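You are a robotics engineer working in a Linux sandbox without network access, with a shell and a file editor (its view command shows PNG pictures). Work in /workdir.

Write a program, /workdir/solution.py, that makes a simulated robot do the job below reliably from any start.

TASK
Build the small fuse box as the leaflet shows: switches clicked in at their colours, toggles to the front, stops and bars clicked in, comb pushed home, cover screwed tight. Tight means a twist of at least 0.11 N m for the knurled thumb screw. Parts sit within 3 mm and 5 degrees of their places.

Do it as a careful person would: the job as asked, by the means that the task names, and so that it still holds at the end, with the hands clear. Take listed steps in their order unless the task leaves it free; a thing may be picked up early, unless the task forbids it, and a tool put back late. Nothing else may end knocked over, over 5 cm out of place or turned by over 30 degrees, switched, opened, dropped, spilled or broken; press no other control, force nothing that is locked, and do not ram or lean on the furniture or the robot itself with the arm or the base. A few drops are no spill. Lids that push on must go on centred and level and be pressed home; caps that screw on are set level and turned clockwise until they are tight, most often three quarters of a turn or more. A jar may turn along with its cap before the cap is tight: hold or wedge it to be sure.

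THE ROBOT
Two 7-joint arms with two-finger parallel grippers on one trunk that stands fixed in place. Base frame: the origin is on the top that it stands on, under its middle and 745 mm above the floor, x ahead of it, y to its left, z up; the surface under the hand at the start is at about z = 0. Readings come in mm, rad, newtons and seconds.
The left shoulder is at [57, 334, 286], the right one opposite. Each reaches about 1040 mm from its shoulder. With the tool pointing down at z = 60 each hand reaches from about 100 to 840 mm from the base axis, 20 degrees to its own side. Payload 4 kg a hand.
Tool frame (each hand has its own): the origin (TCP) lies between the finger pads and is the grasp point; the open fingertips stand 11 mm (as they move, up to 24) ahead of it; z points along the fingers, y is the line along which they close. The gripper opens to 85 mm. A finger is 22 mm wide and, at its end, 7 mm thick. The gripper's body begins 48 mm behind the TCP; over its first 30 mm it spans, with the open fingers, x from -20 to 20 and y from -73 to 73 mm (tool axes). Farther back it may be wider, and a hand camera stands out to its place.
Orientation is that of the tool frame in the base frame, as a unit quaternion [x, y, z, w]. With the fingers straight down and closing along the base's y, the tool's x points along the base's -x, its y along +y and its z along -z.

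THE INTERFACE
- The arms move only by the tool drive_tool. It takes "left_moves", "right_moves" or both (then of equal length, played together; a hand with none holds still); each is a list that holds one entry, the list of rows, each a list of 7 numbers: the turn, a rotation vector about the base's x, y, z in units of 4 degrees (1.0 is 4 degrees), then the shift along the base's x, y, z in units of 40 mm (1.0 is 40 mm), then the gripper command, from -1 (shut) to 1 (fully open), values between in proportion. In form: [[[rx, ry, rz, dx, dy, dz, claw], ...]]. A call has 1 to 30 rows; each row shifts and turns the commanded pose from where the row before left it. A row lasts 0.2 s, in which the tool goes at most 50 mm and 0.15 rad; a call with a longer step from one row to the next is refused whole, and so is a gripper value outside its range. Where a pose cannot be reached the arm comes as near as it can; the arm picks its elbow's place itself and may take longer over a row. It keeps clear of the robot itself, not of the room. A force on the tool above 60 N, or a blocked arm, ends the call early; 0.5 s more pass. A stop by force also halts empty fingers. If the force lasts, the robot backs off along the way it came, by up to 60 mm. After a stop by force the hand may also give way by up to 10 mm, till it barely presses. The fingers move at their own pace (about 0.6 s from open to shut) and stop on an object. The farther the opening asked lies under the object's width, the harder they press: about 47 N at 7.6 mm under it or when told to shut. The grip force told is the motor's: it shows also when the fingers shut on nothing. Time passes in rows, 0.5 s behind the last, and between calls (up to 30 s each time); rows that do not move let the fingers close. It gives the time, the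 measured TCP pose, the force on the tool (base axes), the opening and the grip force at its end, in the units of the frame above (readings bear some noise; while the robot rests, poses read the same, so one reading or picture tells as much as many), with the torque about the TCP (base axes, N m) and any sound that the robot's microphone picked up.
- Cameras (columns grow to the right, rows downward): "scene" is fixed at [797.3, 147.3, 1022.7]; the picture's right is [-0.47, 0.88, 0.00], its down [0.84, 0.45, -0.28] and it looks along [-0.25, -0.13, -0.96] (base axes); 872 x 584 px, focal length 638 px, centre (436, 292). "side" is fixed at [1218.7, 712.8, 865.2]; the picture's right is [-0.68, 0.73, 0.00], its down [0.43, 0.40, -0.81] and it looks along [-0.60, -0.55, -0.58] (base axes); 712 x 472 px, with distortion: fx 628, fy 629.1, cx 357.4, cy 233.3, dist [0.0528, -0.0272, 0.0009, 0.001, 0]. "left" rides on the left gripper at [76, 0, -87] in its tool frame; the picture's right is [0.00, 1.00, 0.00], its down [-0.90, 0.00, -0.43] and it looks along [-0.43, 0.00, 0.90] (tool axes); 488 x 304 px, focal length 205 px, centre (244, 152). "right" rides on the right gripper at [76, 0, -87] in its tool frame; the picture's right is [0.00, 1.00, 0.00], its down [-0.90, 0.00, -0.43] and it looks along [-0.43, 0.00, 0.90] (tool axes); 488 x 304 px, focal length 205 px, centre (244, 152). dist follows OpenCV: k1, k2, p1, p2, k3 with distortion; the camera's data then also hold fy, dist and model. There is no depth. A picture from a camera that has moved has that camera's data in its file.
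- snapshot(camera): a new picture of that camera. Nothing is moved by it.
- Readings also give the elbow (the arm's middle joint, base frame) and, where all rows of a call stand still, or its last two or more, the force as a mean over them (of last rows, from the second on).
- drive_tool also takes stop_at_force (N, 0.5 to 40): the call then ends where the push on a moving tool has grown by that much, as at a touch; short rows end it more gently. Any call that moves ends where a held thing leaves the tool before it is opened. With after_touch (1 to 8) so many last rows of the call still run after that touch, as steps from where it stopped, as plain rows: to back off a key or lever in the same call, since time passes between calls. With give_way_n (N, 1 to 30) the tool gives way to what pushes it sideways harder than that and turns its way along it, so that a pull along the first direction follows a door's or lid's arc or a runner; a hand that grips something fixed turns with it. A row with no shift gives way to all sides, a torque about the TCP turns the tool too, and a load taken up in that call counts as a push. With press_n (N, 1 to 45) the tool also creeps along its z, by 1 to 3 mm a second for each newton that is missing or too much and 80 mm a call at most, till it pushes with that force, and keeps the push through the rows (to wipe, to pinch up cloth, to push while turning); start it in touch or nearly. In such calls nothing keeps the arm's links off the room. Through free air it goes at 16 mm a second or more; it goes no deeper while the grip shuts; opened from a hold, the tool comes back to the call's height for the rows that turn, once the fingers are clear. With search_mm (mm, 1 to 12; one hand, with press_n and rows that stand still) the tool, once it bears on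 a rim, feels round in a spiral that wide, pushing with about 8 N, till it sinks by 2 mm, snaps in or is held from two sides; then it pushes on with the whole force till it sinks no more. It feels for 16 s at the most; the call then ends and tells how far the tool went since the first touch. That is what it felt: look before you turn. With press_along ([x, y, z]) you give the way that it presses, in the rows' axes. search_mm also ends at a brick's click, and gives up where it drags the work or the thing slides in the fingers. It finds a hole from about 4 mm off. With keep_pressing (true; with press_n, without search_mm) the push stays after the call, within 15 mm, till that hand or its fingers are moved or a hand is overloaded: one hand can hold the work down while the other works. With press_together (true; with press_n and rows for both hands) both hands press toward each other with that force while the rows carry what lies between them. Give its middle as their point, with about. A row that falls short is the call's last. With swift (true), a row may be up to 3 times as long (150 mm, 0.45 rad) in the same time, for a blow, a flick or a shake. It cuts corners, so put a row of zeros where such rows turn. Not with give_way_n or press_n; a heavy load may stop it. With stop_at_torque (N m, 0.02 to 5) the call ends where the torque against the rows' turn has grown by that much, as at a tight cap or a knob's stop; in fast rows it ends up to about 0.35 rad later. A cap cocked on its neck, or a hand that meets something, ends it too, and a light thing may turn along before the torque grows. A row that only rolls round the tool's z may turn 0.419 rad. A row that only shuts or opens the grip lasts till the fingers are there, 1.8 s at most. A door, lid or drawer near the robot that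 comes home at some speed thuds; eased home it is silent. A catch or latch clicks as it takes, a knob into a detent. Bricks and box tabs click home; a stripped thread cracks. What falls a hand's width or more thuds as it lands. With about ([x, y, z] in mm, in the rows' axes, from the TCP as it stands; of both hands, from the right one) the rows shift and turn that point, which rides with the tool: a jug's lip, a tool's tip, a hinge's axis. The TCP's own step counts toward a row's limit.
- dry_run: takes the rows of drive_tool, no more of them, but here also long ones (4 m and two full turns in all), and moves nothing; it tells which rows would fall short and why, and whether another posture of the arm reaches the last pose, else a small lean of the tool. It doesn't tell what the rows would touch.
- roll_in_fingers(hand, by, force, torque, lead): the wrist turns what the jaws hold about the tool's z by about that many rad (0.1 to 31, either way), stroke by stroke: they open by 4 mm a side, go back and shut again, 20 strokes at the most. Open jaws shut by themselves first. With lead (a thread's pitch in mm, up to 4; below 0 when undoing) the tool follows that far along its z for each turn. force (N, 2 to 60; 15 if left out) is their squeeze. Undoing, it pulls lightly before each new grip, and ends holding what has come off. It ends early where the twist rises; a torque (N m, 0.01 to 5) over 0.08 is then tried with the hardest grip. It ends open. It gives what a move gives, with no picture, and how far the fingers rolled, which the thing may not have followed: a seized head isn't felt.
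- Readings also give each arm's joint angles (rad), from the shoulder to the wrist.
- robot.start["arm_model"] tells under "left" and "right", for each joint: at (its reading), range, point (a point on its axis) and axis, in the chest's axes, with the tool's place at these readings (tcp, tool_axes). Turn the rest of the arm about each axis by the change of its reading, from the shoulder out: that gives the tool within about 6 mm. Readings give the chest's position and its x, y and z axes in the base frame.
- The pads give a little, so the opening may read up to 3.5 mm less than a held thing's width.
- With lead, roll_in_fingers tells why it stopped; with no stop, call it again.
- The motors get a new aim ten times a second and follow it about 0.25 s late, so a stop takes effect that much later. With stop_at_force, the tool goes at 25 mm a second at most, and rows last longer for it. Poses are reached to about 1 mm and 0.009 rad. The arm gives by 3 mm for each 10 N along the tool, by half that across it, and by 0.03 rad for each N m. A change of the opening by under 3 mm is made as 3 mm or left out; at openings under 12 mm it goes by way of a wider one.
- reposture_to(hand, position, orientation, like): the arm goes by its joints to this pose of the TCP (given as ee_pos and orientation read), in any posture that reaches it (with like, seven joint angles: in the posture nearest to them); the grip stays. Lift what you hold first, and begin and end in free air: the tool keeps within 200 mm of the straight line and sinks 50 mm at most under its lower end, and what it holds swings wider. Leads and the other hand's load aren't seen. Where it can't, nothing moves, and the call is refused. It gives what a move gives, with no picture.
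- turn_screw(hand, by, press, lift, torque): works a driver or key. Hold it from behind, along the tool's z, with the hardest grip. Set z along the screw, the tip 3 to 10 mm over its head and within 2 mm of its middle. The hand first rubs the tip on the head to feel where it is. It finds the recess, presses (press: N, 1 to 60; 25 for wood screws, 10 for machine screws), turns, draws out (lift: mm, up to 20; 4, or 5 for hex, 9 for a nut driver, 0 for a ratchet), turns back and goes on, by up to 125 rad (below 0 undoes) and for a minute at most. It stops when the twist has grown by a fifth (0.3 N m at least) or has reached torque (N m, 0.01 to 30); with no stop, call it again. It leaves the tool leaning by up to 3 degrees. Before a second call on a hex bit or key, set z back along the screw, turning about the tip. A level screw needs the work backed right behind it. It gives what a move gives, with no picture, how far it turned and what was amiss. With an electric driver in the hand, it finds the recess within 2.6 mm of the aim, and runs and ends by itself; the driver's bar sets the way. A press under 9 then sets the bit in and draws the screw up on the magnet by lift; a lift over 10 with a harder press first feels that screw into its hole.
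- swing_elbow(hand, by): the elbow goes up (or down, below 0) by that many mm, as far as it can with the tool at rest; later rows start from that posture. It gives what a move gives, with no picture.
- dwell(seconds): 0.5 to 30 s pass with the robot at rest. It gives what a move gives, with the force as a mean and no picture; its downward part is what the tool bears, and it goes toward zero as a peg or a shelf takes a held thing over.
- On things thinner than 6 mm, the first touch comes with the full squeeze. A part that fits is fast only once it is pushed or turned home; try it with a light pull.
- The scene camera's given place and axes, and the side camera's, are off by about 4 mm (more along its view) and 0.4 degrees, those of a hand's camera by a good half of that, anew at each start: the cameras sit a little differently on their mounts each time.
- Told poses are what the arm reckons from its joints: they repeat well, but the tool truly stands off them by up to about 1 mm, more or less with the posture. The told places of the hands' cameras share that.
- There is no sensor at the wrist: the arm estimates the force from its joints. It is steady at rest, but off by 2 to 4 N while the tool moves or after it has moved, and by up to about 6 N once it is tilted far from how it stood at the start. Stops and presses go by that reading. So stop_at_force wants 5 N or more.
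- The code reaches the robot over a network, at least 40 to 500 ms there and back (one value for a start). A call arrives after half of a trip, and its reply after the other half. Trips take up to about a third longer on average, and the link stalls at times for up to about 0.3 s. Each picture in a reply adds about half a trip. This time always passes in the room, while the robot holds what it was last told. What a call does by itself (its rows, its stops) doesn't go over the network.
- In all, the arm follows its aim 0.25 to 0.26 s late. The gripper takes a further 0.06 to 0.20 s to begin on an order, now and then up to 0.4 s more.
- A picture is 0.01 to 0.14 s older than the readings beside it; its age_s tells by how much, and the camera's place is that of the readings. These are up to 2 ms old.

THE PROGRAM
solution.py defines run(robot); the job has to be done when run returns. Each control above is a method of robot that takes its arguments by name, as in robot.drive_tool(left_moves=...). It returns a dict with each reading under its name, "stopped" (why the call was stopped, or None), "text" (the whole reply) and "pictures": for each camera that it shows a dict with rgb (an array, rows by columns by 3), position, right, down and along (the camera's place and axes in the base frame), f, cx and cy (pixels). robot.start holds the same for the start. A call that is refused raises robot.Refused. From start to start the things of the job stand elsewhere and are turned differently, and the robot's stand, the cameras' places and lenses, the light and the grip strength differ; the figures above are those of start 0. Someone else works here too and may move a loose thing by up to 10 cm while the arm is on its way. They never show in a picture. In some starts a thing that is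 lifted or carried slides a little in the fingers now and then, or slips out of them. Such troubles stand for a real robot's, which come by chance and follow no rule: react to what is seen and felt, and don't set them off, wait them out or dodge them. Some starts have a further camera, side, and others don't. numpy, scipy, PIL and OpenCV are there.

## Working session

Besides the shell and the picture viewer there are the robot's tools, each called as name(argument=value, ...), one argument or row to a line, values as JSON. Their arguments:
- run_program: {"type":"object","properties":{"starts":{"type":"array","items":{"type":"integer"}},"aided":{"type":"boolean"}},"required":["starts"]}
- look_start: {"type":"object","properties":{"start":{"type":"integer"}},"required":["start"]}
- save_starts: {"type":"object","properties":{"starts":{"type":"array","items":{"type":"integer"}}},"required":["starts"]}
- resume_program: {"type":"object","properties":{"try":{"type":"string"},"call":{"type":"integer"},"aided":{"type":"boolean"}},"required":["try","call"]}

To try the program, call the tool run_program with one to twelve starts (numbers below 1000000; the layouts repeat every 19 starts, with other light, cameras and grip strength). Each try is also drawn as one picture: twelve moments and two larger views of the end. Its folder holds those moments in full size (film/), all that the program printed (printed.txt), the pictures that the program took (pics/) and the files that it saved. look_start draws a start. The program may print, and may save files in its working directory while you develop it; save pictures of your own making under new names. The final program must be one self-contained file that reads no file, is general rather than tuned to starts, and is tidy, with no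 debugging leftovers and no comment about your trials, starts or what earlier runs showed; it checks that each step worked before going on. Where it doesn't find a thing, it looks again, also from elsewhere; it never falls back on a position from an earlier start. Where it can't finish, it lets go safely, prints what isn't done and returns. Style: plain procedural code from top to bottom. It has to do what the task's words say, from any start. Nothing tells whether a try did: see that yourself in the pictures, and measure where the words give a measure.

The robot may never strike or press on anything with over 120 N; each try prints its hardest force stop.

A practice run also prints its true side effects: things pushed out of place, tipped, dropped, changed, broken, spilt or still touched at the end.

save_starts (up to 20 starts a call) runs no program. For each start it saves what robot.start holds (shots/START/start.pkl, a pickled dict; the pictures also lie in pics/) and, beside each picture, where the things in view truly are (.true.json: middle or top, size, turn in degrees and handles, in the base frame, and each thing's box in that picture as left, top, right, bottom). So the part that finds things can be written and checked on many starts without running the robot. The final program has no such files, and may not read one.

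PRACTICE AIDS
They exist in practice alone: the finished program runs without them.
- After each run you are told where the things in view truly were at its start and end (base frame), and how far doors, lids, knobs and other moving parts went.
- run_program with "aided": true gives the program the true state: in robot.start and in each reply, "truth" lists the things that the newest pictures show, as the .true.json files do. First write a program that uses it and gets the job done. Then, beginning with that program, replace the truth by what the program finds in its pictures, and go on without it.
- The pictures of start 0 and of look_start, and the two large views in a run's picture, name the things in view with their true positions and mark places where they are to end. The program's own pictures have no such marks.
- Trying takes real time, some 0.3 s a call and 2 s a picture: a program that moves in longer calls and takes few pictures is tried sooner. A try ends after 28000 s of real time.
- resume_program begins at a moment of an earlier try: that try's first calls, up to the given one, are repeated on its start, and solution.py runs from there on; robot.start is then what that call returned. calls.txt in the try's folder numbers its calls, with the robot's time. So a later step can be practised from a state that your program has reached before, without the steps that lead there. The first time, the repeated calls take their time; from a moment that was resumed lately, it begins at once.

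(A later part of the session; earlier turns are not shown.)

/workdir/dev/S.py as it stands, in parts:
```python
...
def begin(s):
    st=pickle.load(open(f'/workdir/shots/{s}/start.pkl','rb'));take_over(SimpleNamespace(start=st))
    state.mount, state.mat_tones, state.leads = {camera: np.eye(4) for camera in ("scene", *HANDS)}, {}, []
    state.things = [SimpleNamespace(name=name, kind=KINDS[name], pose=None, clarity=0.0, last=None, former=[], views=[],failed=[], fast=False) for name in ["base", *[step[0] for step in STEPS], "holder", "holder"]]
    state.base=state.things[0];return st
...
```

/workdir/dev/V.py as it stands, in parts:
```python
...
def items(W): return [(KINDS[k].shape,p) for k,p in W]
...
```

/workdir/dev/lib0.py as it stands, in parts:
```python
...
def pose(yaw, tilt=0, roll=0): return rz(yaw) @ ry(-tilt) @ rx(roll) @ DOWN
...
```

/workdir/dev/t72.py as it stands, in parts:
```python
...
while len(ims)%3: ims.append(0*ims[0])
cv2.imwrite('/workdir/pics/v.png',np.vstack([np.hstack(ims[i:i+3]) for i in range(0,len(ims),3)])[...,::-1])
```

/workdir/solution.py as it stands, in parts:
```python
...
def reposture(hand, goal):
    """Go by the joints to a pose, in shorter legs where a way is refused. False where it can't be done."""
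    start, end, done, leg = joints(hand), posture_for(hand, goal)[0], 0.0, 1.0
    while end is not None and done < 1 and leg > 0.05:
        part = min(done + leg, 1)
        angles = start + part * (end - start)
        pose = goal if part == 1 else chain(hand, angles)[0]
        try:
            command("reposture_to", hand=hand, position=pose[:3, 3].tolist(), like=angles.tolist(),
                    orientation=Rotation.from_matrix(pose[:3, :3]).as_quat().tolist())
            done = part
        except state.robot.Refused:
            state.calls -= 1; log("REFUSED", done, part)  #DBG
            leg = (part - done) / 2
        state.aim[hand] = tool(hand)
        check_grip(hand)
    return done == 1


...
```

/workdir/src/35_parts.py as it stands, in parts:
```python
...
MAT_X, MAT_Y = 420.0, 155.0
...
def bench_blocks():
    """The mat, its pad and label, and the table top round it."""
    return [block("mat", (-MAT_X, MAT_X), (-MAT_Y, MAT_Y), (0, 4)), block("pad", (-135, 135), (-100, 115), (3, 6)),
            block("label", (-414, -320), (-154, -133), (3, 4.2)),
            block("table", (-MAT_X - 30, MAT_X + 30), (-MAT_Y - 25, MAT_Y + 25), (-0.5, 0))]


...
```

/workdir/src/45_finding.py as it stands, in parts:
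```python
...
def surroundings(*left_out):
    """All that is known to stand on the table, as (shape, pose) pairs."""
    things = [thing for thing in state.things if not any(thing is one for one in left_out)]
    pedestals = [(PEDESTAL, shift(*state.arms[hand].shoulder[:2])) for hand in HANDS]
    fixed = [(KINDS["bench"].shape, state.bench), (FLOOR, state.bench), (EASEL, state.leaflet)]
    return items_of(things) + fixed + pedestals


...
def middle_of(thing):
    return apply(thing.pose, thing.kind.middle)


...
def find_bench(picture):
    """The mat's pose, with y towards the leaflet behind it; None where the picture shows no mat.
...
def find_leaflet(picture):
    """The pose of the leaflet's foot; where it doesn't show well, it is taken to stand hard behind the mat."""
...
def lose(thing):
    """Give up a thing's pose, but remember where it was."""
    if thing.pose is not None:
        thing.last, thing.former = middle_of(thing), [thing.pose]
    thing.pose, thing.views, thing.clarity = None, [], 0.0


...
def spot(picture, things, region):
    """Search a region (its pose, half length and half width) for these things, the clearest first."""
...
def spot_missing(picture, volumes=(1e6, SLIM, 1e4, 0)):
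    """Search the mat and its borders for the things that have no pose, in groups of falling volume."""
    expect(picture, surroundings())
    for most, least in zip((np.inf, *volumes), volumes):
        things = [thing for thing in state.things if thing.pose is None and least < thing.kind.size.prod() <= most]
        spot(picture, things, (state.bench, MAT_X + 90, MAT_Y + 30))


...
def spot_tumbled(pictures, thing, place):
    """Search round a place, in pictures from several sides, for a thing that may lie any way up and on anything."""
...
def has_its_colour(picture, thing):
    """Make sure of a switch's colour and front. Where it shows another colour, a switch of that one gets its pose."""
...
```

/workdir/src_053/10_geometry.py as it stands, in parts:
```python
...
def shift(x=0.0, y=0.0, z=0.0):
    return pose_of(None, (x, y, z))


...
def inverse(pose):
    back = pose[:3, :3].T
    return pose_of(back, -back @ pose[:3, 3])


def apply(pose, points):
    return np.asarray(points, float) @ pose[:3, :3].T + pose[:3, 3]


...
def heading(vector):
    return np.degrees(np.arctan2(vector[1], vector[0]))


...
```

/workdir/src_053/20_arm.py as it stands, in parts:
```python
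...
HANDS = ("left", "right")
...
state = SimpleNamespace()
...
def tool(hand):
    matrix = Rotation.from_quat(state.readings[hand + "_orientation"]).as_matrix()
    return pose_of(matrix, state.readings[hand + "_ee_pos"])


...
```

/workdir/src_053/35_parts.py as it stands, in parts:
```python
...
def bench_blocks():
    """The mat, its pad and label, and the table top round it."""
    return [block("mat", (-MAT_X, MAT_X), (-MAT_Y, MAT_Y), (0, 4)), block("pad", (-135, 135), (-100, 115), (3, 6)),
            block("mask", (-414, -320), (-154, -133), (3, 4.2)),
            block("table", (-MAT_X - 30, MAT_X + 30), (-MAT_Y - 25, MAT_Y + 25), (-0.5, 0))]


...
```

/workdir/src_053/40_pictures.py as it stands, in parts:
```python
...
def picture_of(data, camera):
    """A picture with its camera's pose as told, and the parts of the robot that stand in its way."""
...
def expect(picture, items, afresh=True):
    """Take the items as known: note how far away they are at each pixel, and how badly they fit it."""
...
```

```bash
cd /workdir/dev; cat S.py | head -40; cat > t76.py <<'E'
# the pictures of 054 (no dump): comb on the label, purple taken for orange
from S import *
LOG=[];L.log=lambda *a:LOG.append(a)
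def pic(run,name,width=85):
    d=json.load(open(f'/workdir/runs/{run}/pics/{name}.json'));d['rgb']=cv2.imread(f'/workdir/runs/{run}/pics/{name}.png')[...,::-1]
    cam=name.split('_')[1]
    if cam in HANDS:
        q=picture_of(d,'scene').told@inverse(state.lens)
        state.readings[cam+'_ee_pos']=q[:3,3];state.readings[cam+'_orientation']=Rotation.from_matrix(q[:3,:3]).as_quat();state.readings[cam+'_grip_width']=width
    return picture_of(d,cam)
def setup(s,run):
    st=begin(s%19);state.lens=inverse(tool('left'))@picture_of(st['pictures']['left'],'left').told
    p=pic(run,'004_scene');p.hand=[];state.bench=find_bench(p);state.leaflet=find_leaflet(p);spot_missing(p);return p
run='054_start144';setup(144,run)
comb=[t for t in state.things if t.name=='comb'][0];lose(comb)
p=pic(run,'589_scene');p.hand=[];expect(p,surroundings());spot(p,[comb],(state.bench,MAT_X+90,MAT_Y+30));print('scene',None if comb.pose is None else middle_of(comb));lose(comb)
ps=[pic(run,n+'_right') for n in('559','564','568')]
for p in ps: expect(p,surroundings())
spot_tumbled(ps,comb,np.array([554,-345,16.]));print('tumbled',None if comb.pose is None else (middle_of(comb),comb.pose[2,:3],comb.clarity))
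for p in ps:
    lose(comb);expect(p,surroundings());LOG.clear();spot(p,[comb],(shift(585,-350),20,20));print('spot',None if comb.pose is None else middle_of(comb),LOG[-1][-4:] if LOG else '')
run='054_start141';setup(141,run)
for t in state.things:
    if 'switch' in t.name: lose(t)
o=[t for t in state.things if t.name=='orange switch'][0]
for name,w in(('203_left',85),('175_left',85)):
    p=pic(run,name,w);expect(p,surroundings());c=apply(p.told@inverse(state.lens),[0,0,115]);LOG.clear()
    spot(p,[o],(shift(*c),25,25));print(name,c,None if o.pose is None else (middle_of(o),heading(o.pose[:3,0])))
    if o.pose is not None:
        print(has_its_colour(p,o),LOG[-1],[(t.name,middle_of(t),heading(t.pose[:3,0])) for t in state.things if 'switch' in t.name and t.pose is not None])
    for t in state.things:
        if 'switch' in t.name: lose(t)
E
timeout 200 python t76.py
```

```text
"""saved starts, offline"""
from R import *
import L
BENCH=pickle.load(open('/workdir/dev/benches.pkl','rb'))
SHOTS=sorted(int(d.split('/')[-1]) for d in glob.glob('/workdir/shots/*'))
NAMES={'fuse box base':'base','busbar comb':'comb','fuse box cover':'cover','main switch':'red switch','earth trip':'dark switch','orange breaker':'orange switch','yellow breaker':'yellow switch','purple breaker':'purple switch','rail end stop':'end stop','neutral bar':'blue bar','earth bar':'green bar','knurled thumb screw':'screw'}
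def begin(s):
    st=pickle.load(open(f'/workdir/shots/{s}/start.pkl','rb'));take_over(SimpleNamespace(start=st))
    state.mount, state.mat_tones, state.leads = {camera: np.eye(4) for camera in ("scene", *HANDS)}, {}, []
    state.things = [SimpleNamespace(name=name, kind=KINDS[name], pose=None, clarity=0.0, last=None, former=[], views=[],failed=[], fast=False) for name in ["base", *[step[0] for step in STEPS], "holder", "holder"]]
    state.base=state.things[0];return st
def truths(s,cam='scene'): return json.load(open(f'/workdir/shots/{s}/pics/000_{cam}.true.json'))['things']
def true_pose(t):
    k=KINDS[NAMES[t['name']]];return shift(*t['centre'])@about_z(t['yaw'])@shift(*-k.middle)
scene [ 586.16 -359.04   16.15]
tumbled (array([ 583.58, -353.21,   15.95]), array([ 0., -0.,  1.]), np.float64(0.8076940940568228))
spot [ 583.25 -353.29   16.09] ('share', np.float64(0.9968051118210862), 'like', np.float32(0.19615425))
spot [ 583.51 -346.43   16.09] ('share', np.float64(0.8796296296296297), 'like', np.float32(0.2979884))
spot [ 586.86 -350.42   16.11] ('share', np.float64(0.8505338078291815), 'like', np.float32(0.33314937))
203_left [471.51 307.68  77.16] (array([473.86, 306.41,  45.93]), np.float64(-90.21436132260797))
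False ('  colour', 'orange switch', 'margin', np.float32(-0.10761133), 'purple switch') [('purple switch', array([473.86, 306.41,  45.93]), np.float64(-90.21436132260797))]
175_left [349.57 428.25  63.2 ] None
```

```bash
cd /workdir/dev; export OMP_NUM_THREADS=1 OPENBLAS_NUM_THREADS=1; (timeout 540 python t58.py 0 2 1,1,1 > a.out 2>&1 &); timeout 540 python t58.py 1 2 1,1,1 > b.out 2>&1; sleep 15; cat a.out b.out | wc -l; cat a.out b.out | grep -E "MISSED|FALSE|TURNED|BAD|NO BENCH|Error" | cut -c1-160
```

```text
119
18 found 0.090 off 4 0.0  leaf 0.89 MISSED:screw 7s
22 found 0.090 off 5 0.1  leaf 0.69 MISSED:screw 7s
28 found 0.076 off 9 0.2  leaf 1.00 MISSED:screw 11s
1008 found 0.063 off 6 0.2  leaf 1.00 FALSE:green bar[470. 171.] 11s
1068 found 0.058 off 7 0.2  leaf 1.00 FALSE:orange switch[562. 331.] FALSE:end stop[556. 101.] 9s
1072 found 0.093 off 17 0.4  leaf 0.86 MISSED:comb FALSE:comb[ 572. -283.] 8s
21 found 0.070 off 8 0.3  leaf 1.00 MISSED:dark switch FALSE:green bar[628. -52.] 10s
1019 found 0.079 off 18 0.1  leaf 1.00 MISSED:dark switch MISSED:orange switch MISSED:yellow switch MISSED:orange switch MISSED:purple switch MISSED:purple swit
1035 found 0.072 off 7 0.2  leaf 0.79 MISSED:blue bar 9s
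1045 found 0.084 off 9 0.2  leaf 0.99 FALSE:end stop[470. 261.] 9s
1047 found 0.083 off 6 0.0  leaf 0.85 MISSED:dark switch MISSED:orange switch FALSE:orange switch[310. 233.] 12s
1065 found 0.078 off 8 0.4  leaf 1.00 MISSED:blue bar 8s
1071 found 0.085 off 9 0.0  leaf 0.97 MISSED:orange switch 9s
```

```bash
cd /workdir/dev; export OMP_NUM_THREADS=1 OPENBLAS_NUM_THREADS=1; sed -i 's/block("label", (-414/block("mask", (-414/' ../src/35_parts.py; L="18 22 28 1008 1068 1072 21 1019 1035 1045 1047 1065 1071"; (python t58.py 0 2 1,1,1 $L > a2.out 2>&1 &); python t58.py 1 2 1,1,1 $L > b2.out 2>&1; sleep 14; sed -i 's/block("mask", (-414/block("label", (-414/' ../src/35_parts.py; cat a2.out b2.out | cut -c1-150; cd ..; grep -n '(-414' src/35_parts.py; rm -rf src_055; cp -r src src_055; python build.py final; awk 'length>120' solution.py; grep -cE "DBG|TEST|open\(|pickle| log\(" solution.py; python dev/lint.py | grep -v "unused local"; grep -n "def has_its_colour" -A18 solution.py
```

```text
18 found 0.090 off 4 0.0  leaf 0.89 MISSED:screw 7s
28 found 0.076 off 9 0.2  leaf 1.00 MISSED:screw 11s
1068 found 0.058 off 7 0.2  leaf 1.00 FALSE:orange switch[562. 331.] FALSE:end stop[556. 101.] 9s
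21 found 0.070 off 8 0.3  leaf 1.00 MISSED:dark switch FALSE:green bar[628. -52.] 10s
1035 found 0.072 off 7 0.2  leaf 0.79 MISSED:blue bar 9s
1047 found 0.083 off 6 0.0  leaf 0.85 MISSED:dark switch MISSED:orange switch FALSE:orange switch[310. 233.] 12s
22 found 0.090 off 5 0.1  leaf 0.69 MISSED:screw 7s
1008 found 0.063 off 6 0.2  leaf 1.00 FALSE:green bar[470. 171.] 10s
1072 found 0.093 off 17 0.4  leaf 0.86 MISSED:comb FALSE:comb[ 572. -283.] 8s
1019 found 0.079 off 18 0.1  leaf 1.00 MISSED:dark switch MISSED:orange switch MISSED:yellow switch MISSED:orange switch MISSED:purple switch MISSED:p
1045 found 0.084 off 9 0.2  leaf 0.99 FALSE:end stop[470. 261.] 9s
1065 found 0.078 off 8 0.4  leaf 1.00 MISSED:blue bar 8s
99:            block("label", (-414, -320), (-154, -133), (3, 4.2)),
2192 lines
0
unused globals ['_', 'switch_kind', 'turn_tight']
long lines []
1279:def has_its_colour(picture, thing):
1280-    """Make sure of a switch's colour and front. Where it shows another colour, a switch of that one gets its pose."""
1281-    if "switch" not in thing.name:
1282-        return True
1283-    expect(picture, surroundings(thing))
1284-    rivals = [one for one in state.things
1285-              if "switch" in one.name and one.name != thing.name and abs(one.kind.size - thing.kind.size).max() < 1]
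1286-    rivals.sort(key=lambda one: 0 if one.pose is None else gap_between(one.pose, thing.pose)[0])
1287-    options = [(one, pose) for one in (thing, *rivals) for pose in (thing.pose, thing.pose @ about_z(180))]
1288-    scores = [likeness(picture, one.kind, pose) for one, pose in options]
1289-    owner, pose = options[np.argmax(scores) if max(scores) > scores[0] + 0.04 else 0]
1290-    if owner is not thing:
1291-        owner.views, owner.clarity = thing.views, thing.clarity
1292-        lose(thing)
1293-        thing.former = []
1294-    owner.pose = pose
1295-    return owner is thing
1296-
1297-
```

run_program(
  starts=[150,151,152,153,154,155,156,157,158,159,160,161],
)

```text
start 150: the program ran to its end; ended at 1970 s after 1149 calls; force stops 0; side effects: none; picture: runs/055_start150/film.png
truly, at the start (base frame, mm): fuse box base middle [456.0, 28.0, 46.0], turned 0.0 degrees; busbar comb middle [554.0, -295.0, 16.0], turned 90.0 degrees; fuse box cover middle [407.0, -250.0, 43.0], turned 90.0 degrees; main switch middle [467.0, 275.0, 46.0], turned 90.0 degrees; earth trip middle [467.0, 343.0, 46.0], turned 90.0 degrees; orange breaker middle [350.0, 215.0, 46.0], turned 90.0 degrees; yellow breaker middle [350.0, 265.0, 46.0], turned 90.0 degrees; yellow breaker middle [467.0, 215.0, 46.0], turned 90.0 degrees; orange breaker middle [350.0, 365.0, 46.0], turned 90.0 degrees; purple breaker middle [350.0, 315.0, 46.0], turned 90.0 degrees; purple breaker middle [350.0, 415.0, 46.0], turned 90.0 degrees; rail end stop middle [446.0, 415.0, 26.0], turned 180.0 degrees; rail end stop middle [488.0, 415.0, 26.0], turned 180.0 degrees; neutral bar middle [555.0, 255.0, 20.0], turned 90.0 degrees; earth bar middle [555.0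, 370.0, 20.0], turned 90.0 degrees; knurled thumb screw middle [560.0, -185.0, 23.0], turned 90.0 degrees
truly, at the end (base frame, mm): fuse box base middle [458.0, 26.0, 46.0], turned 1.0 degrees; busbar comb middle [486.0, -12.0, 56.0], turned 1.0 degrees; fuse box cover middle [459.0, 26.0, 67.0], turned 1.0 degrees; main switch middle [386.0, 30.0, 72.0], turned 1.0 degrees; earth trip middle [422.0, 31.0, 72.0], turned 0.0 degrees; orange breaker middle [449.0, 31.0, 72.0], turned 1.0 degrees; yellow breaker middle [485.0, 32.0, 72.0], turned 0.0 degrees; yellow breaker middle [467.0, 31.0, 72.0], turned 0.0 degrees; orange breaker middle [503.0, 32.0, 72.0], turned 1.0 degrees; purple breaker middle [539.0, 32.0, 72.0], turned 1.0 degrees; purple breaker middle [521.0, 32.0, 72.0], turned 1.0 degrees; rail end stop middle [363.0, 30.0, 52.0], turned 1.0 degrees; rail end stop middle [552.0, 32.0, 52.0], turned 0.0 degrees; neutral bar middle [407.0, 102.0, 44.0], turned 1.0 degrees; earth bar middle [507.0, 103.0, 44.0], turned -180.0 degrees; knurled thumb screw middle [345.0, 30.0, 85.0], turned -27.0 degrees
The fuse box is built.

start 151: the program ran to its end; ended at 1578 s after 1046 calls; force stops 0; side effects: none; picture: runs/055_start151/film.png
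truly, at the start (base frame, mm): fuse box base middle [483.0, -2.0, 46.0], turned 45.0 degrees; busbar comb middle [325.0, -318.0, 16.0], turned 45.0 degrees; fuse box cover middle [251.0, -202.0, 43.0], turned -135.0 degrees; main switch middle [666.0, 147.0, 46.0], turned 45.0 degrees; earth trip middle [714.0, 195.0, 46.0], turned 45.0 degrees; orange breaker middle [541.0, 187.0, 46.0], turned 45.0 degrees; yellow breaker middle [576.0, 223.0, 46.0], turned 45.0 degrees; yellow breaker middle [624.0, 105.0, 46.0], turned 45.0 degrees; orange breaker middle [647.0, 293.0, 46.0], turned 45.0 degrees; purple breaker middle [612.0, 258.0, 46.0], turned 45.0 degrees; purple breaker middle [682.0, 329.0, 46.0], turned 45.0 degrees; rail end stop middle [750.0, 261.0, 26.0], turned 135.0 degrees; rail end stop middle [780.0, 231.0, 26.0], turned 135.0 degrees; neutral bar middle [714.0, 71.0, 20.0], turned 45.0 degrees; earth bar middle [795.0, 152.0, 20.0], turned 45.0 degrees; knurled thumb screw middle [407.0, -244.0, 23.0], turned 45.0 degrees
truly, at the end (base frame, mm): fuse box base middle [482.0, -3.0, 46.0], turned 45.0 degrees; busbar comb middle [528.0, -11.0, 56.0], turned 45.0 degrees; fuse box cover middle [481.0, -3.0, 67.0], turned 45.0 degrees; main switch middle [427.0, -50.0, 72.0], turned 45.0 degrees; earth trip middle [453.0, -25.0, 72.0], turned 45.0 degrees; orange breaker middle [472.0, -6.0, 72.0], turned 45.0 degrees; yellow breaker middle [497.0, 20.0, 72.0], turned 45.0 degrees; yellow breaker middle [485.0, 7.0, 72.0], turned 45.0 degrees; orange breaker middle [510.0, 32.0, 72.0], turned 45.0 degrees; purple breaker middle [536.0, 58.0, 72.0], turned 45.0 degrees; purple breaker middle [523.0, 45.0, 72.0], turned 45.0 degrees; rail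 end stop middle [411.0, -66.0, 52.0], turned -135.0 degrees; rail end stop middle [545.0, 67.0, 52.0], turned 45.0 degrees; neutral bar middle [393.0, 16.0, 44.0], turned 45.0 degrees; earth bar middle [464.0, 86.0, 44.0], turned 45.0 degrees; knurled thumb screw middle [558.0, 80.0, 85.0], turned 147.0 degrees
The fuse box is built.

start 152: the program ran to its end; ended at 1642 s after 1062 calls; force stops 0; side effects: none; picture: runs/055_start152/film.png
truly, at the start (base frame, mm): fuse box base middle [453.0, -91.0, 46.0], turned 179.0 degrees; busbar comb middle [554.0, -395.0, 16.0], turned 90.0 degrees; fuse box cover middle [407.0, -350.0, 43.0], turned 90.0 degrees; main switch middle [467.0, 175.0, 46.0], turned 90.0 degrees; earth trip middle [467.0, 243.0, 46.0], turned 90.0 degrees; orange breaker middle [350.0, 115.0, 46.0], turned 90.0 degrees; yellow breaker middle [350.0, 165.0, 46.0], turned 90.0 degrees; yellow breaker middle [467.0, 115.0, 46.0], turned 90.0 degrees; orange breaker middle [350.0, 265.0, 46.0], turned 90.0 degrees; purple breaker middle [350.0, 215.0, 46.0], turned 90.0 degrees; purple breaker middle [350.0, 315.0, 46.0], turned 90.0 degrees; rail end stop middle [446.0, 315.0, 26.0], turned 180.0 degrees; rail end stop middle [488.0, 315.0, 26.0], turned 180.0 degrees; neutral bar middle [555.0, 155.0, 20.0], turned 90.0 degrees; earth bar middle [555.0, 270.0, 20.0], turned 90.0 degrees; knurled thumb screw middle [560.0, -285.0, 23.0], turned 90.0 degrees
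truly, at the end (base frame, mm): fuse box base middle [454.0, -91.0, 46.0], turned 178.0 degrees; busbar comb middle [427.0, -52.0, 56.0], turned 178.0 degrees; fuse box cover middle [453.0, -90.0, 67.0], turned 178.0 degrees; main switch middle [525.0, -98.0, 72.0], turned 178.0 degrees; earth trip middle [490.0, -97.0, 72.0], turned 178.0 degrees; orange breaker middle [463.0, -96.0, 72.0], turned 178.0 degrees; yellow breaker middle [445.0, -95.0, 72.0], turned 178.0 degrees; yellow breaker middle [427.0, -95.0, 72.0], turned 179.0 degrees; orange breaker middle [409.0, -94.0, 72.0], turned 178.0 degrees; purple breaker middle [391.0, -94.0, 72.0], turned 178.0 degrees; purple breaker middle [373.0, -93.0, 72.0], turned 178.0 degrees; rail end stop middle [359.0, -93.0, 52.0], turned 178.0 degrees; rail end stop middle [548.0, -99.0, 52.0], turned 177.0 degrees; neutral bar middle [501.0, -168.0, 44.0], turned 178.0 degrees; earth bar middle [401.0, -165.0, 44.0], turned 178.0 degrees; knurled thumb screw middle [566.0, -99.0, 85.0], turned 118.0 degrees
The fuse box is built.

start 153: the program ran to its end; ended at 2130 s after 1311 calls; force stops 0; side effects: none; picture: runs/055_start153/film.png
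truly, at the start (base frame, mm): fuse box base middle [455.0, -69.0, 46.0], turned -178.0 degrees; busbar comb middle [554.0, -395.0, 16.0], turned 90.0 degrees; fuse box cover middle [407.0, -350.0, 43.0], turned 90.0 degrees; main switch middle [467.0, 175.0, 46.0], turned 90.0 degrees; earth trip middle [467.0, 243.0, 46.0], turned 90.0 degrees; orange breaker middle [350.0, 115.0, 46.0], turned 90.0 degrees; yellow breaker middle [350.0, 165.0, 46.0], turned 90.0 degrees; yellow breaker middle [467.0, 115.0, 46.0], turned 90.0 degrees; orange breaker middle [350.0, 265.0, 46.0], turned 90.0 degrees; purple breaker middle [350.0, 215.0, 46.0], turned 90.0 degrees; purple breaker middle [350.0, 315.0, 46.0], turned 90.0 degrees; rail end stop middle [446.0, 315.0, 26.0], turned 180.0 degrees; rail end stop middle [488.0, 315.0, 26.0], turned 180.0 degrees; neutral bar middle [555.0, 155.0, 20.0], turned 90.0 degrees; earth bar middle [562.0, 261.0, 16.0], turned 96.0 degrees; knurled thumb screw middle [560.0, -285.0, 23.0], turned 90.0 degrees
truly, at the end (base frame, mm): fuse box base middle [453.0, -68.0, 46.0], turned -178.0 degrees; busbar comb middle [426.0, -31.0, 56.0], turned -178.0 degrees; fuse box cover middle [454.0, -68.0, 67.0], turned -179.0 degrees; main switch middle [526.0, -71.0, 72.0], turned -178.0 degrees; earth trip middle [490.0, -72.0, 72.0], turned -178.0 degrees; orange breaker middle [463.0, -73.0, 72.0], turned -178.0 degrees; yellow breaker middle [445.0, -74.0, 72.0], turned -178.0 degrees; yellow breaker middle [427.0, -74.0, 72.0], turned -178.0 degrees; orange breaker middle [409.0, -75.0, 72.0], turned -178.0 degrees; purple breaker middle [391.0, -75.0, 72.0], turned -178.0 degrees; purple breaker middle [373.0, -76.0, 72.0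], turned -178.0 degrees; rail end stop middle [548.0, -70.0, 52.0], turned 1.0 degrees; rail end stop middle [359.0, -76.0, 52.0], turned 2.0 degrees; neutral bar middle [506.0, -143.0, 44.0], turned -178.0 degrees; earth bar middle [406.0, -146.0, 44.0], turned 2.0 degrees; knurled thumb screw middle [567.0, -70.0, 85.0], turned 142.0 degrees
The fuse box is built.

start 154: the program ran to its end; ended at 1603 s after 1102 calls; force stops 0; side effects: none; picture: runs/055_start154/film.png
truly, at the start (base frame, mm): fuse box base middle [497.0, -12.0, 46.0], turned 135.0 degrees; busbar comb middle [813.0, -170.0, 16.0], turned 135.0 degrees; fuse box cover middle [677.0, -242.0, 43.0], turned 135.0 degrees; main switch middle [348.0, 171.0, 46.0], turned 135.0 degrees; earth trip middle [314.0, 226.0, 27.0], turned 108.0 degrees; orange breaker middle [308.0, 46.0, 46.0], turned 135.0 degrees; yellow breaker middle [272.0, 81.0, 46.0], turned 135.0 degrees; yellow breaker middle [390.0, 129.0, 46.0], turned 135.0 degrees; orange breaker middle [201.0, 152.0, 46.0], turned 135.0 degrees; purple breaker middle [237.0, 117.0, 46.0], turned 135.0 degrees; purple breaker middle [166.0, 187.0, 46.0], turned 135.0 degrees; rail end stop middle [234.0, 255.0, 26.0], turned -135.0 degrees; rail end stop middle [264.0, 285.0, 26.0], turned -135.0 degrees; neutral bar middle [424.0, 219.0, 20.0], turned 135.0 degrees; earth bar middle [343.0, 301.0, 20.0], turned 135.0 degrees; knurled thumb screw middle [730.0, -101.0, 22.0], turned -170.0 degrees
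truly, at the end (base frame, mm): fuse box base middle [497.0, -11.0, 46.0], turned 135.0 degrees; busbar comb middle [505.0, 35.0, 56.0], turned 135.0 degrees; fuse box cover middle [497.0, -12.0, 67.0], turned 136.0 degrees; main switch middle [545.0, -65.0, 72.0], turned 136.0 degrees; earth trip middle [520.0, -40.0, 72.0], turned 135.0 degrees; orange breaker middle [462.0, 17.0, 72.0], turned 135.0 degrees; yellow breaker middle [475.0, 4.0, 72.0], turned 136.0 degrees; yellow breaker middle [488.0, -9.0, 72.0], turned 135.0 degrees; orange breaker middle [500.0, -21.0, 72.0], turned 135.0 degrees; purple breaker middle [436.0, 42.0, 72.0], turned 135.0 degrees; purple breaker middle [449.0, 29.0, 72.0], turned 135.0 degrees; rail end stop middle [427.0, 52.0, 52.0], turned 135.0 degrees; rail end stop middle [561.0, -81.0, 52.0], turned 136.0 degrees; neutral bar middle [480.0, -100.0, 44.0], turned 135.0 degrees; earth bar middle [409.0, -30.0, 44.0], turned 136.0 degrees; knurled thumb screw middle [413.0, 64.0, 85.0], turned -84.0 degrees
The fuse box is built.

start 155: the program ran to its end; ended at 1960 s after 1095 calls; force stops 0; side effects: none; picture: runs/055_start155/film.png
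truly, at the start (base frame, mm): fuse box base middle [503.0, -21.0, 46.0], turned 133.0 degrees; busbar comb middle [325.0, -318.0, 16.0], turned 45.0 degrees; fuse box cover middle [252.0, -182.0, 43.0], turned 45.0 degrees; main switch middle [666.0, 147.0, 46.0], turned 45.0 degrees; earth trip middle [714.0, 195.0, 46.0], turned 45.0 degrees; orange breaker middle [541.0, 187.0, 46.0], turned 45.0 degrees; yellow breaker middle [576.0, 223.0, 46.0], turned 45.0 degrees; yellow breaker middle [624.0, 105.0, 46.0], turned 45.0 degrees; orange breaker middle [647.0, 294.0, 46.0], turned 45.0 degrees; purple breaker middle [612.0, 258.0, 46.0], turned 45.0 degrees; purple breaker middle [682.0, 329.0, 46.0], turned 45.0 degrees; rail end stop middle [750.0, 261.0, 26.0], turned 135.0 degrees; rail end stop middle [780.0, 231.0, 26.0], turned 135.0 degrees; neutral bar middle [714.0, 71.0, 20.0], turned 45.0 degrees; earth bar middle [814.0, 146.0, 16.0], turned 78.0 degrees; knurled thumb screw middle [407.0, -244.0, 23.0], turned 45.0 degrees
truly, at the end (base frame, mm): fuse box base middle [504.0, -26.0, 46.0], turned 134.0 degrees; busbar comb middle [512.0, 20.0, 56.0], turned 134.0 degrees; fuse box cover middle [504.0, -27.0, 67.0], turned 134.0 degrees; main switch middle [550.0, -82.0, 72.0], turned 134.0 degrees; earth trip middle [525.0, -56.0, 72.0], turned 134.0 degrees; orange breaker middle [469.0, 3.0, 72.0], turned 134.0 degrees; yellow breaker middle [494.0, -23.0, 72.0], turned 134.0 degrees; yellow breaker middle [481.0, -10.0, 72.0], turned 134.0 degrees; orange breaker middle [506.0, -36.0, 72.0], turned 134.0 degrees; purple breaker middle [457.0, 16.0, 72.0], turned 134.0 degrees; purple breaker middle [444.0, 29.0, 72.0], turned 134.0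 degrees; rail end stop middle [565.0, -98.0, 52.0], turned -47.0 degrees; rail end stop middle [435.0, 39.0, 52.0], turned 133.0 degrees; neutral bar middle [483.0, -115.0, 44.0], turned -46.0 degrees; earth bar middle [414.0, -42.0, 44.0], turned 134.0 degrees; knurled thumb screw middle [422.0, 52.0, 85.0], turned 26.0 degrees
The fuse box is built.

start 156: the program ran to its end; ended at 1632 s after 1035 calls; force stops 0; side effects: none; picture: runs/055_start156/film.png
truly, at the start (base frame, mm): fuse box base middle [506.0, -99.0, 46.0], turned -98.0 degrees; busbar comb middle [555.0, -445.0, 16.0], turned 90.0 degrees; fuse box cover middle [407.0, -400.0, 43.0], turned 90.0 degrees; main switch middle [467.0, 125.0, 46.0], turned 90.0 degrees; earth trip middle [555.0, 310.0, 27.0], turned 77.0 degrees; orange breaker middle [350.0, 65.0, 46.0], turned 90.0 degrees; yellow breaker middle [350.0, 115.0, 46.0], turned 90.0 degrees; yellow breaker middle [467.0, 65.0, 46.0], turned 90.0 degrees; orange breaker middle [350.0, 215.0, 46.0], turned 90.0 degrees; purple breaker middle [350.0, 165.0, 46.0], turned 90.0 degrees; purple breaker middle [350.0, 265.0, 46.0], turned 90.0 degrees; rail end stop middle [446.0, 265.0, 26.0], turned -180.0 degrees; rail end stop middle [488.0, 265.0, 26.0], turned -180.0 degrees; neutral bar middle [555.0, 105.0, 20.0], turned 90.0 degrees; earth bar middle [555.0, 220.0, 20.0], turned 90.0 degrees; knurled thumb screw middle [526.0, -338.0, 20.0], turned 92.0 degrees
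truly, at the end (base frame, mm): fuse box base middle [504.0, -102.0, 46.0], turned -97.0 degrees; busbar comb middle [463.0, -125.0, 56.0], turned -97.0 degrees; fuse box cover middle [504.0, -103.0, 67.0], turned -97.0 degrees; main switch middle [518.0, -32.0, 72.0], turned -97.0 degrees; earth trip middle [513.0, -67.0, 72.0], turned -97.0 degrees; orange breaker middle [510.0, -94.0, 72.0], turned -97.0 degrees; yellow breaker middle [508.0, -112.0, 72.0], turned -97.0 degrees; yellow breaker middle [505.0, -130.0, 72.0], turned -97.0 degrees; orange breaker middle [503.0, -148.0, 72.0], turned -97.0 degrees; purple breaker middle [501.0, -166.0, 72.0], turned -97.0 degrees; purple breaker middle [499.0, -183.0, 72.0], turned -97.0 degrees; rail end stop middle [521.0, -9.0, 52.0], turned -97.0 degrees; rail end stop middle [497.0, -197.0, 52.0], turned 83.0 degrees; neutral bar middle [585.0, -62.0, 44.0], turned 83.0 degrees; earth bar middle [573.0, -161.0, 44.0], turned 83.0 degrees; knurled thumb screw middle [495.0, -215.0, 85.0], turned 35.0 degrees
The fuse box is built.

start 157: the program ran to its end; ended at 1732 s after 1066 calls; force stops 0; side effects: none; picture: runs/055_start157/film.png
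truly, at the start (base frame, mm): fuse box base middle [483.0, -2.0, 46.0], turned 45.0 degrees; busbar comb middle [325.0, -318.0, 16.0], turned 45.0 degrees; fuse box cover middle [252.0, -182.0, 43.0], turned 45.0 degrees; main switch middle [666.0, 147.0, 46.0], turned 45.0 degrees; earth trip middle [714.0, 195.0, 46.0], turned 45.0 degrees; orange breaker middle [541.0, 187.0, 46.0], turned 45.0 degrees; yellow breaker middle [576.0, 223.0, 46.0], turned 45.0 degrees; yellow breaker middle [624.0, 105.0, 46.0], turned 45.0 degrees; orange breaker middle [647.0, 294.0, 46.0], turned 45.0 degrees; purple breaker middle [612.0, 258.0, 46.0], turned 45.0 degrees; purple breaker middle [682.0, 329.0, 46.0], turned 45.0 degrees; rail end stop middle [750.0, 261.0, 26.0], turned 135.0 degrees; rail end stop middle [780.0, 231.0, 26.0], turned 135.0 degrees; neutral bar middle [725.0, 59.0, 16.0], turned -90.0 degrees; earth bar middle [795.0, 152.0, 20.0], turned 45.0 degrees; knurled thumb screw middle [407.0, -244.0, 23.0], turned 45.0 degrees
truly, at the end (base frame, mm): fuse box base middle [484.0, -2.0, 46.0], turned 45.0 degrees; busbar comb middle [530.0, -10.0, 56.0], turned 45.0 degrees; fuse box cover middle [484.0, -3.0, 67.0], turned 46.0 degrees; main switch middle [430.0, -50.0, 72.0], turned 45.0 degrees; earth trip middle [455.0, -24.0, 72.0], turned 45.0 degrees; orange breaker middle [474.0, -5.0, 72.0], turned 45.0 degrees; yellow breaker middle [487.0, 7.0, 72.0], turned 45.0 degrees; yellow breaker middle [500.0, 20.0, 72.0], turned 45.0 degrees; orange breaker middle [512.0, 33.0, 72.0], turned 45.0 degrees; purple breaker middle [525.0, 46.0, 72.0], turned 45.0 degrees; purple breaker middle [538.0, 59.0, 72.0], turned 45.0 degrees; rail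 end stop middle [414.0, -66.0, 52.0], turned -134.0 degrees; rail end stop middle [547.0, 68.0, 52.0], turned 45.0 degrees; neutral bar middle [395.0, 16.0, 44.0], turned -135.0 degrees; earth bar middle [465.0, 87.0, 44.0], turned 45.0 degrees; knurled thumb screw middle [401.0, -79.0, 85.0], turned 151.0 degrees
The fuse box is built.

start 158: the program ran to its end; ended at 2208 s after 1141 calls; force stops 0; side effects: none; picture: runs/055_start158/film.png
truly, at the start (base frame, mm): fuse box base middle [469.0, 20.0, 46.0], turned 130.0 degrees; busbar comb middle [325.0, -318.0, 16.0], turned 45.0 degrees; fuse box cover middle [252.0, -182.0, 43.0], turned 45.0 degrees; main switch middle [666.0, 147.0, 46.0], turned 45.0 degrees; earth trip middle [714.0, 195.0, 46.0], turned 45.0 degrees; orange breaker middle [541.0, 187.0, 46.0], turned 45.0 degrees; yellow breaker middle [576.0, 223.0, 46.0], turned 45.0 degrees; yellow breaker middle [624.0, 105.0, 46.0], turned 45.0 degrees; orange breaker middle [647.0, 293.0, 46.0], turned 45.0 degrees; purple breaker middle [612.0, 258.0, 46.0], turned 45.0 degrees; purple breaker middle [682.0, 329.0, 46.0], turned 45.0 degrees; rail end stop middle [750.0, 261.0, 26.0], turned 135.0 degrees; rail end stop middle [780.0, 231.0, 26.0], turned 135.0 degrees; neutral bar middle [719.0, 52.0, 16.0], turned 85.0 degrees; earth bar middle [795.0, 152.0, 20.0], turned 45.0 degrees; knurled thumb screw middle [417.0, -259.0, 22.0], turned -107.0 degrees
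truly, at the end (base frame, mm): fuse box base middle [470.0, 17.0, 46.0], turned 130.0 degrees; busbar comb middle [483.0, 62.0, 56.0], turned 130.0 degrees; fuse box cover middle [471.0, 17.0, 67.0], turned 129.0 degrees; main switch middle [512.0, -42.0, 72.0], turned 129.0 degrees; earth trip middle [489.0, -14.0, 72.0], turned 129.0 degrees; orange breaker middle [472.0, 7.0, 72.0], turned 129.0 degrees; yellow breaker middle [449.0, 35.0, 72.0], turned 129.0 degrees; yellow breaker middle [461.0, 21.0, 72.0], turned 129.0 degrees; orange breaker middle [438.0, 48.0, 72.0], turned 130.0 degrees; purple breaker middle [415.0, 76.0, 72.0], turned 130.0 degrees; purple breaker middle [426.0, 62.0, 72.0], turned 130.0 degrees; rail end stop middle [526.0, -59.0, 52.0], turned -51.0 degrees; rail end stop middle [406.0, 87.0, 52.0], turned 129.0 degrees; neutral bar middle [443.0, -70.0, 44.0], turned 129.0 degrees; earth bar middle [380.0, 7.0, 44.0], turned 129.0 degrees; knurled thumb screw middle [394.0, 101.0, 85.0], turned -140.0 degrees
The fuse box is built.

start 159: the program ran to its end; ended at 1653 s after 1059 calls; force stops 0; side effects: none; picture: runs/055_start159/film.png
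truly, at the start (base frame, mm): fuse box base middle [521.0, -41.0, 46.0], turned 131.0 degrees; busbar comb middle [325.0, -318.0, 16.0], turned 45.0 degrees; fuse box cover middle [252.0, -182.0, 43.0], turned 45.0 degrees; main switch middle [666.0, 147.0, 46.0], turned 45.0 degrees; earth trip middle [714.0, 195.0, 46.0], turned 45.0 degrees; orange breaker middle [541.0, 187.0, 46.0], turned 45.0 degrees; yellow breaker middle [576.0, 223.0, 46.0], turned 45.0 degrees; yellow breaker middle [624.0, 105.0, 46.0], turned 45.0 degrees; orange breaker middle [647.0, 294.0, 46.0], turned 45.0 degrees; purple breaker middle [612.0, 258.0, 46.0], turned 45.0 degrees; purple breaker middle [682.0, 329.0, 46.0], turned 45.0 degrees; rail end stop middle [750.0, 261.0, 26.0], turned 135.0 degrees; rail end stop middle [780.0, 231.0, 26.0], turned 135.0 degrees; neutral bar middle [714.0, 71.0, 20.0], turned 45.0 degrees; earth bar middle [795.0, 152.0, 20.0], turned 45.0 degrees; knurled thumb screw middle [407.0, -244.0, 23.0], turned 45.0 degrees
truly, at the end (base frame, mm): fuse box base middle [522.0, -45.0, 46.0], turned 132.0 degrees; busbar comb middle [533.0, -1.0, 56.0], turned 132.0 degrees; fuse box cover middle [522.0, -46.0, 67.0], turned 132.0 degrees; main switch middle [566.0, -103.0, 72.0], turned 132.0 degrees; earth trip middle [542.0, -76.0, 72.0], turned 132.0 degrees; orange breaker middle [524.0, -56.0, 72.0], turned 132.0 degrees; yellow breaker middle [512.0, -42.0, 72.0], turned 132.0 degrees; yellow breaker middle [500.0, -29.0, 72.0], turned 132.0 degrees; orange breaker middle [488.0, -15.0, 72.0], turned 132.0 degrees; purple breaker middle [464.0, 12.0, 72.0], turned 132.0 degrees; purple breaker middle [476.0, -2.0, 72.0], turned 132.0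 degrees; rail end stop middle [581.0, -119.0, 52.0], turned -48.0 degrees; rail end stop middle [455.0, 22.0, 52.0], turned 132.0 degrees; neutral bar middle [498.0, -133.0, 44.0], turned -48.0 degrees; earth bar middle [432.0, -59.0, 44.0], turned 132.0 degrees; knurled thumb screw middle [593.0, -133.0, 85.0], turned 13.0 degrees
The fuse box is built.

start 160: the program ran to its end; ended at 1643 s after 984 calls; force stops 0; side effects: none; picture: runs/055_start160/film.png
truly, at the start (base frame, mm): fuse box base middle [469.0, 77.0, 46.0], turned -177.0 degrees; busbar comb middle [554.0, -295.0, 16.0], turned 90.0 degrees; fuse box cover middle [407.0, -250.0, 43.0], turned 90.0 degrees; main switch middle [467.0, 275.0, 46.0], turned 90.0 degrees; earth trip middle [467.0, 343.0, 46.0], turned 90.0 degrees; orange breaker middle [350.0, 215.0, 46.0], turned 90.0 degrees; yellow breaker middle [350.0, 265.0, 46.0], turned 90.0 degrees; yellow breaker middle [467.0, 215.0, 46.0], turned 90.0 degrees; orange breaker middle [350.0, 365.0, 46.0], turned 90.0 degrees; purple breaker middle [350.0, 315.0, 46.0], turned 90.0 degrees; purple breaker middle [350.0, 415.0, 46.0], turned 90.0 degrees; rail end stop middle [446.0, 415.0, 26.0], turned 180.0 degrees; rail end stop middle [488.0, 415.0, 26.0], turned 180.0 degrees; neutral bar middle [555.0, 255.0, 20.0], turned 90.0 degrees; earth bar middle [555.0, 370.0, 20.0], turned 90.0 degrees; knurled thumb screw middle [560.0, -185.0, 23.0], turned 90.0 degrees
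truly, at the end (base frame, mm): fuse box base middle [472.0, 75.0, 46.0], turned -177.0 degrees; busbar comb middle [443.0, 111.0, 56.0], turned -177.0 degrees; fuse box cover middle [472.0, 75.0, 67.0], turned -177.0 degrees; main switch middle [545.0, 73.0, 72.0], turned -177.0 degrees; earth trip middle [509.0, 71.0, 72.0], turned -177.0 degrees; orange breaker middle [482.0, 70.0, 72.0], turned -177.0 degrees; yellow breaker middle [446.0, 68.0, 72.0], turned -177.0 degrees; yellow breaker middle [464.0, 69.0, 72.0], turned -177.0 degrees; orange breaker middle [428.0, 68.0, 72.0], turned -177.0 degrees; purple breaker middle [392.0, 66.0, 72.0], turned -177.0 degrees; purple breaker middle [410.0, 67.0, 72.0], turned -177.0 degrees; rail end stop middle [378.0, 65.0, 52.0], turned 2.0 degrees; rail end stop middle [567.0, 74.0, 52.0], turned -178.0 degrees; neutral bar middle [526.0, 1.0, 44.0], turned 3.0 degrees; earth bar middle [426.0, -4.0, 44.0], turned 3.0 degrees; knurled thumb screw middle [586.0, 75.0, 85.0], turned -64.0 degrees
The fuse box is built.

start 161: the program ran to its end; ended at 1637 s after 1040 calls; force stops 0; side effects: none; picture: runs/055_start161/film.png
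truly, at the start (base frame, mm): fuse box base middle [508.0, -10.0, 46.0], turned 46.0 degrees; busbar comb middle [325.0, -318.0, 16.0], turned 45.0 degrees; fuse box cover middle [252.0, -182.0, 43.0], turned 45.0 degrees; main switch middle [666.0, 147.0, 46.0], turned 45.0 degrees; earth trip middle [714.0, 195.0, 46.0], turned 45.0 degrees; orange breaker middle [541.0, 187.0, 46.0], turned 45.0 degrees; yellow breaker middle [576.0, 223.0, 46.0], turned 45.0 degrees; yellow breaker middle [624.0, 105.0, 46.0], turned 45.0 degrees; orange breaker middle [647.0, 294.0, 46.0], turned 45.0 degrees; purple breaker middle [612.0, 258.0, 46.0], turned 45.0 degrees; purple breaker middle [682.0, 329.0, 46.0], turned 45.0 degrees; rail end stop middle [750.0, 261.0, 26.0], turned 135.0 degrees; rail end stop middle [780.0, 231.0, 26.0], turned 135.0 degrees; neutral bar middle [714.0, 71.0, 20.0], turned 45.0 degrees; earth bar middle [795.0, 152.0, 20.0], turned 45.0 degrees; knurled thumb screw middle [407.0, -244.0, 23.0], turned 45.0 degrees
truly, at the end (base frame, mm): fuse box base middle [507.0, -11.0, 46.0], turned 46.0 degrees; busbar comb middle [553.0, -19.0, 56.0], turned 46.0 degrees; fuse box cover middle [507.0, -11.0, 67.0], turned 45.0 degrees; main switch middle [453.0, -59.0, 72.0], turned 46.0 degrees; earth trip middle [478.0, -33.0, 72.0], turned 46.0 degrees; orange breaker middle [535.0, 25.0, 72.0], turned 46.0 degrees; yellow breaker middle [510.0, -1.0, 72.0], turned 46.0 degrees; yellow breaker middle [522.0, 12.0, 72.0], turned 46.0 degrees; orange breaker middle [497.0, -14.0, 72.0], turned 46.0 degrees; purple breaker middle [547.0, 38.0, 72.0], turned 46.0 degrees; purple breaker middle [560.0, 50.0, 72.0], turned 46.0 degrees; rail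 end stop middle [437.0, -75.0, 52.0], turned -135.0 degrees; rail end stop middle [570.0, 60.0, 52.0], turned 45.0 degrees; neutral bar middle [418.0, 6.0, 44.0], turned 46.0 degrees; earth bar middle [488.0, 78.0, 44.0], turned 46.0 degrees; knurled thumb screw middle [424.0, -88.0, 85.0], turned 55.0 degrees
The fuse box is built.
```

```bash
cd /workdir; cmp solution.py runs/055_start161/solution.py && echo "solution.py is the file that ran"; cp solution.py final_055.py; for s in $(seq 150 161); do echo "$s scene pictures: $(ls runs/055_start$s/pics | grep scene.png | tr '\n' ' ')"; done; python - <<'E'
import cv2,numpy as np,glob,json
ends={150:(459,26),151:(481,-3),152:(453,-90),153:(454,-68),154:(497,-12),155:(504,-27),156:(504,-103),157:(484,-3),158:(471,17),159:(522,-46),160:(472,75),161:(507,-11)}
ims=[]
for s,(x,y) in ends.items():
    d=f'runs/055_start{s}/'
    im=cv2.imread(sorted(glob.glob(d+'film/*.png'))[-1]);c=json.load(open(d+'pics/000_scene.json'))
    v=np.array([x,y,80])-c['position'];z=v@c['along'];k=im.shape[1]/(2*c['cx'])
    u,w=k*(c['cx']+c['f']*(v@c['right'])/z),k*(c['cy']+c['f']*(v@c['down'])/z);r=int(k*c['f']*175/z)
    p=np.pad(im,((r,r),(r,r),(0,0)))[int(w):int(w)+2*r,int(u):int(u)+2*r]
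    p=cv2.resize(p,(360,360),interpolation=cv2.INTER_CUBIC);cv2.putText(p,str(s),(5,22),0,0.7,(0,255,0),2);ims.append(p)
cv2.imwrite('pics/v.png',np.vstack([np.hstack(ims[i:i+4]) for i in (0,4,8)]))
E
```

```text
solution.py is the file that ran
150 scene pictures: 000_scene.png 004_scene.png 416_scene.png 440_scene.png 
151 scene pictures: 000_scene.png 004_scene.png 
152 scene pictures: 000_scene.png 004_scene.png 
153 scene pictures: 000_scene.png 004_scene.png 247_scene.png 319_scene.png 497_scene.png 599_scene.png 652_scene.png 918_scene.png 
154 scene pictures: 000_scene.png 004_scene.png 
155 scene pictures: 000_scene.png 004_scene.png 612_scene.png 
156 scene pictures: 000_scene.png 004_scene.png 
157 scene pictures: 000_scene.png 004_scene.png 
158 scene pictures: 000_scene.png 004_scene.png 
159 scene pictures: 000_scene.png 004_scene.png 286_scene.png 
160 scene pictures: 000_scene.png 004_scene.png 194_scene.png 
161 scene pictures: 000_scene.png 004_scene.png 
```

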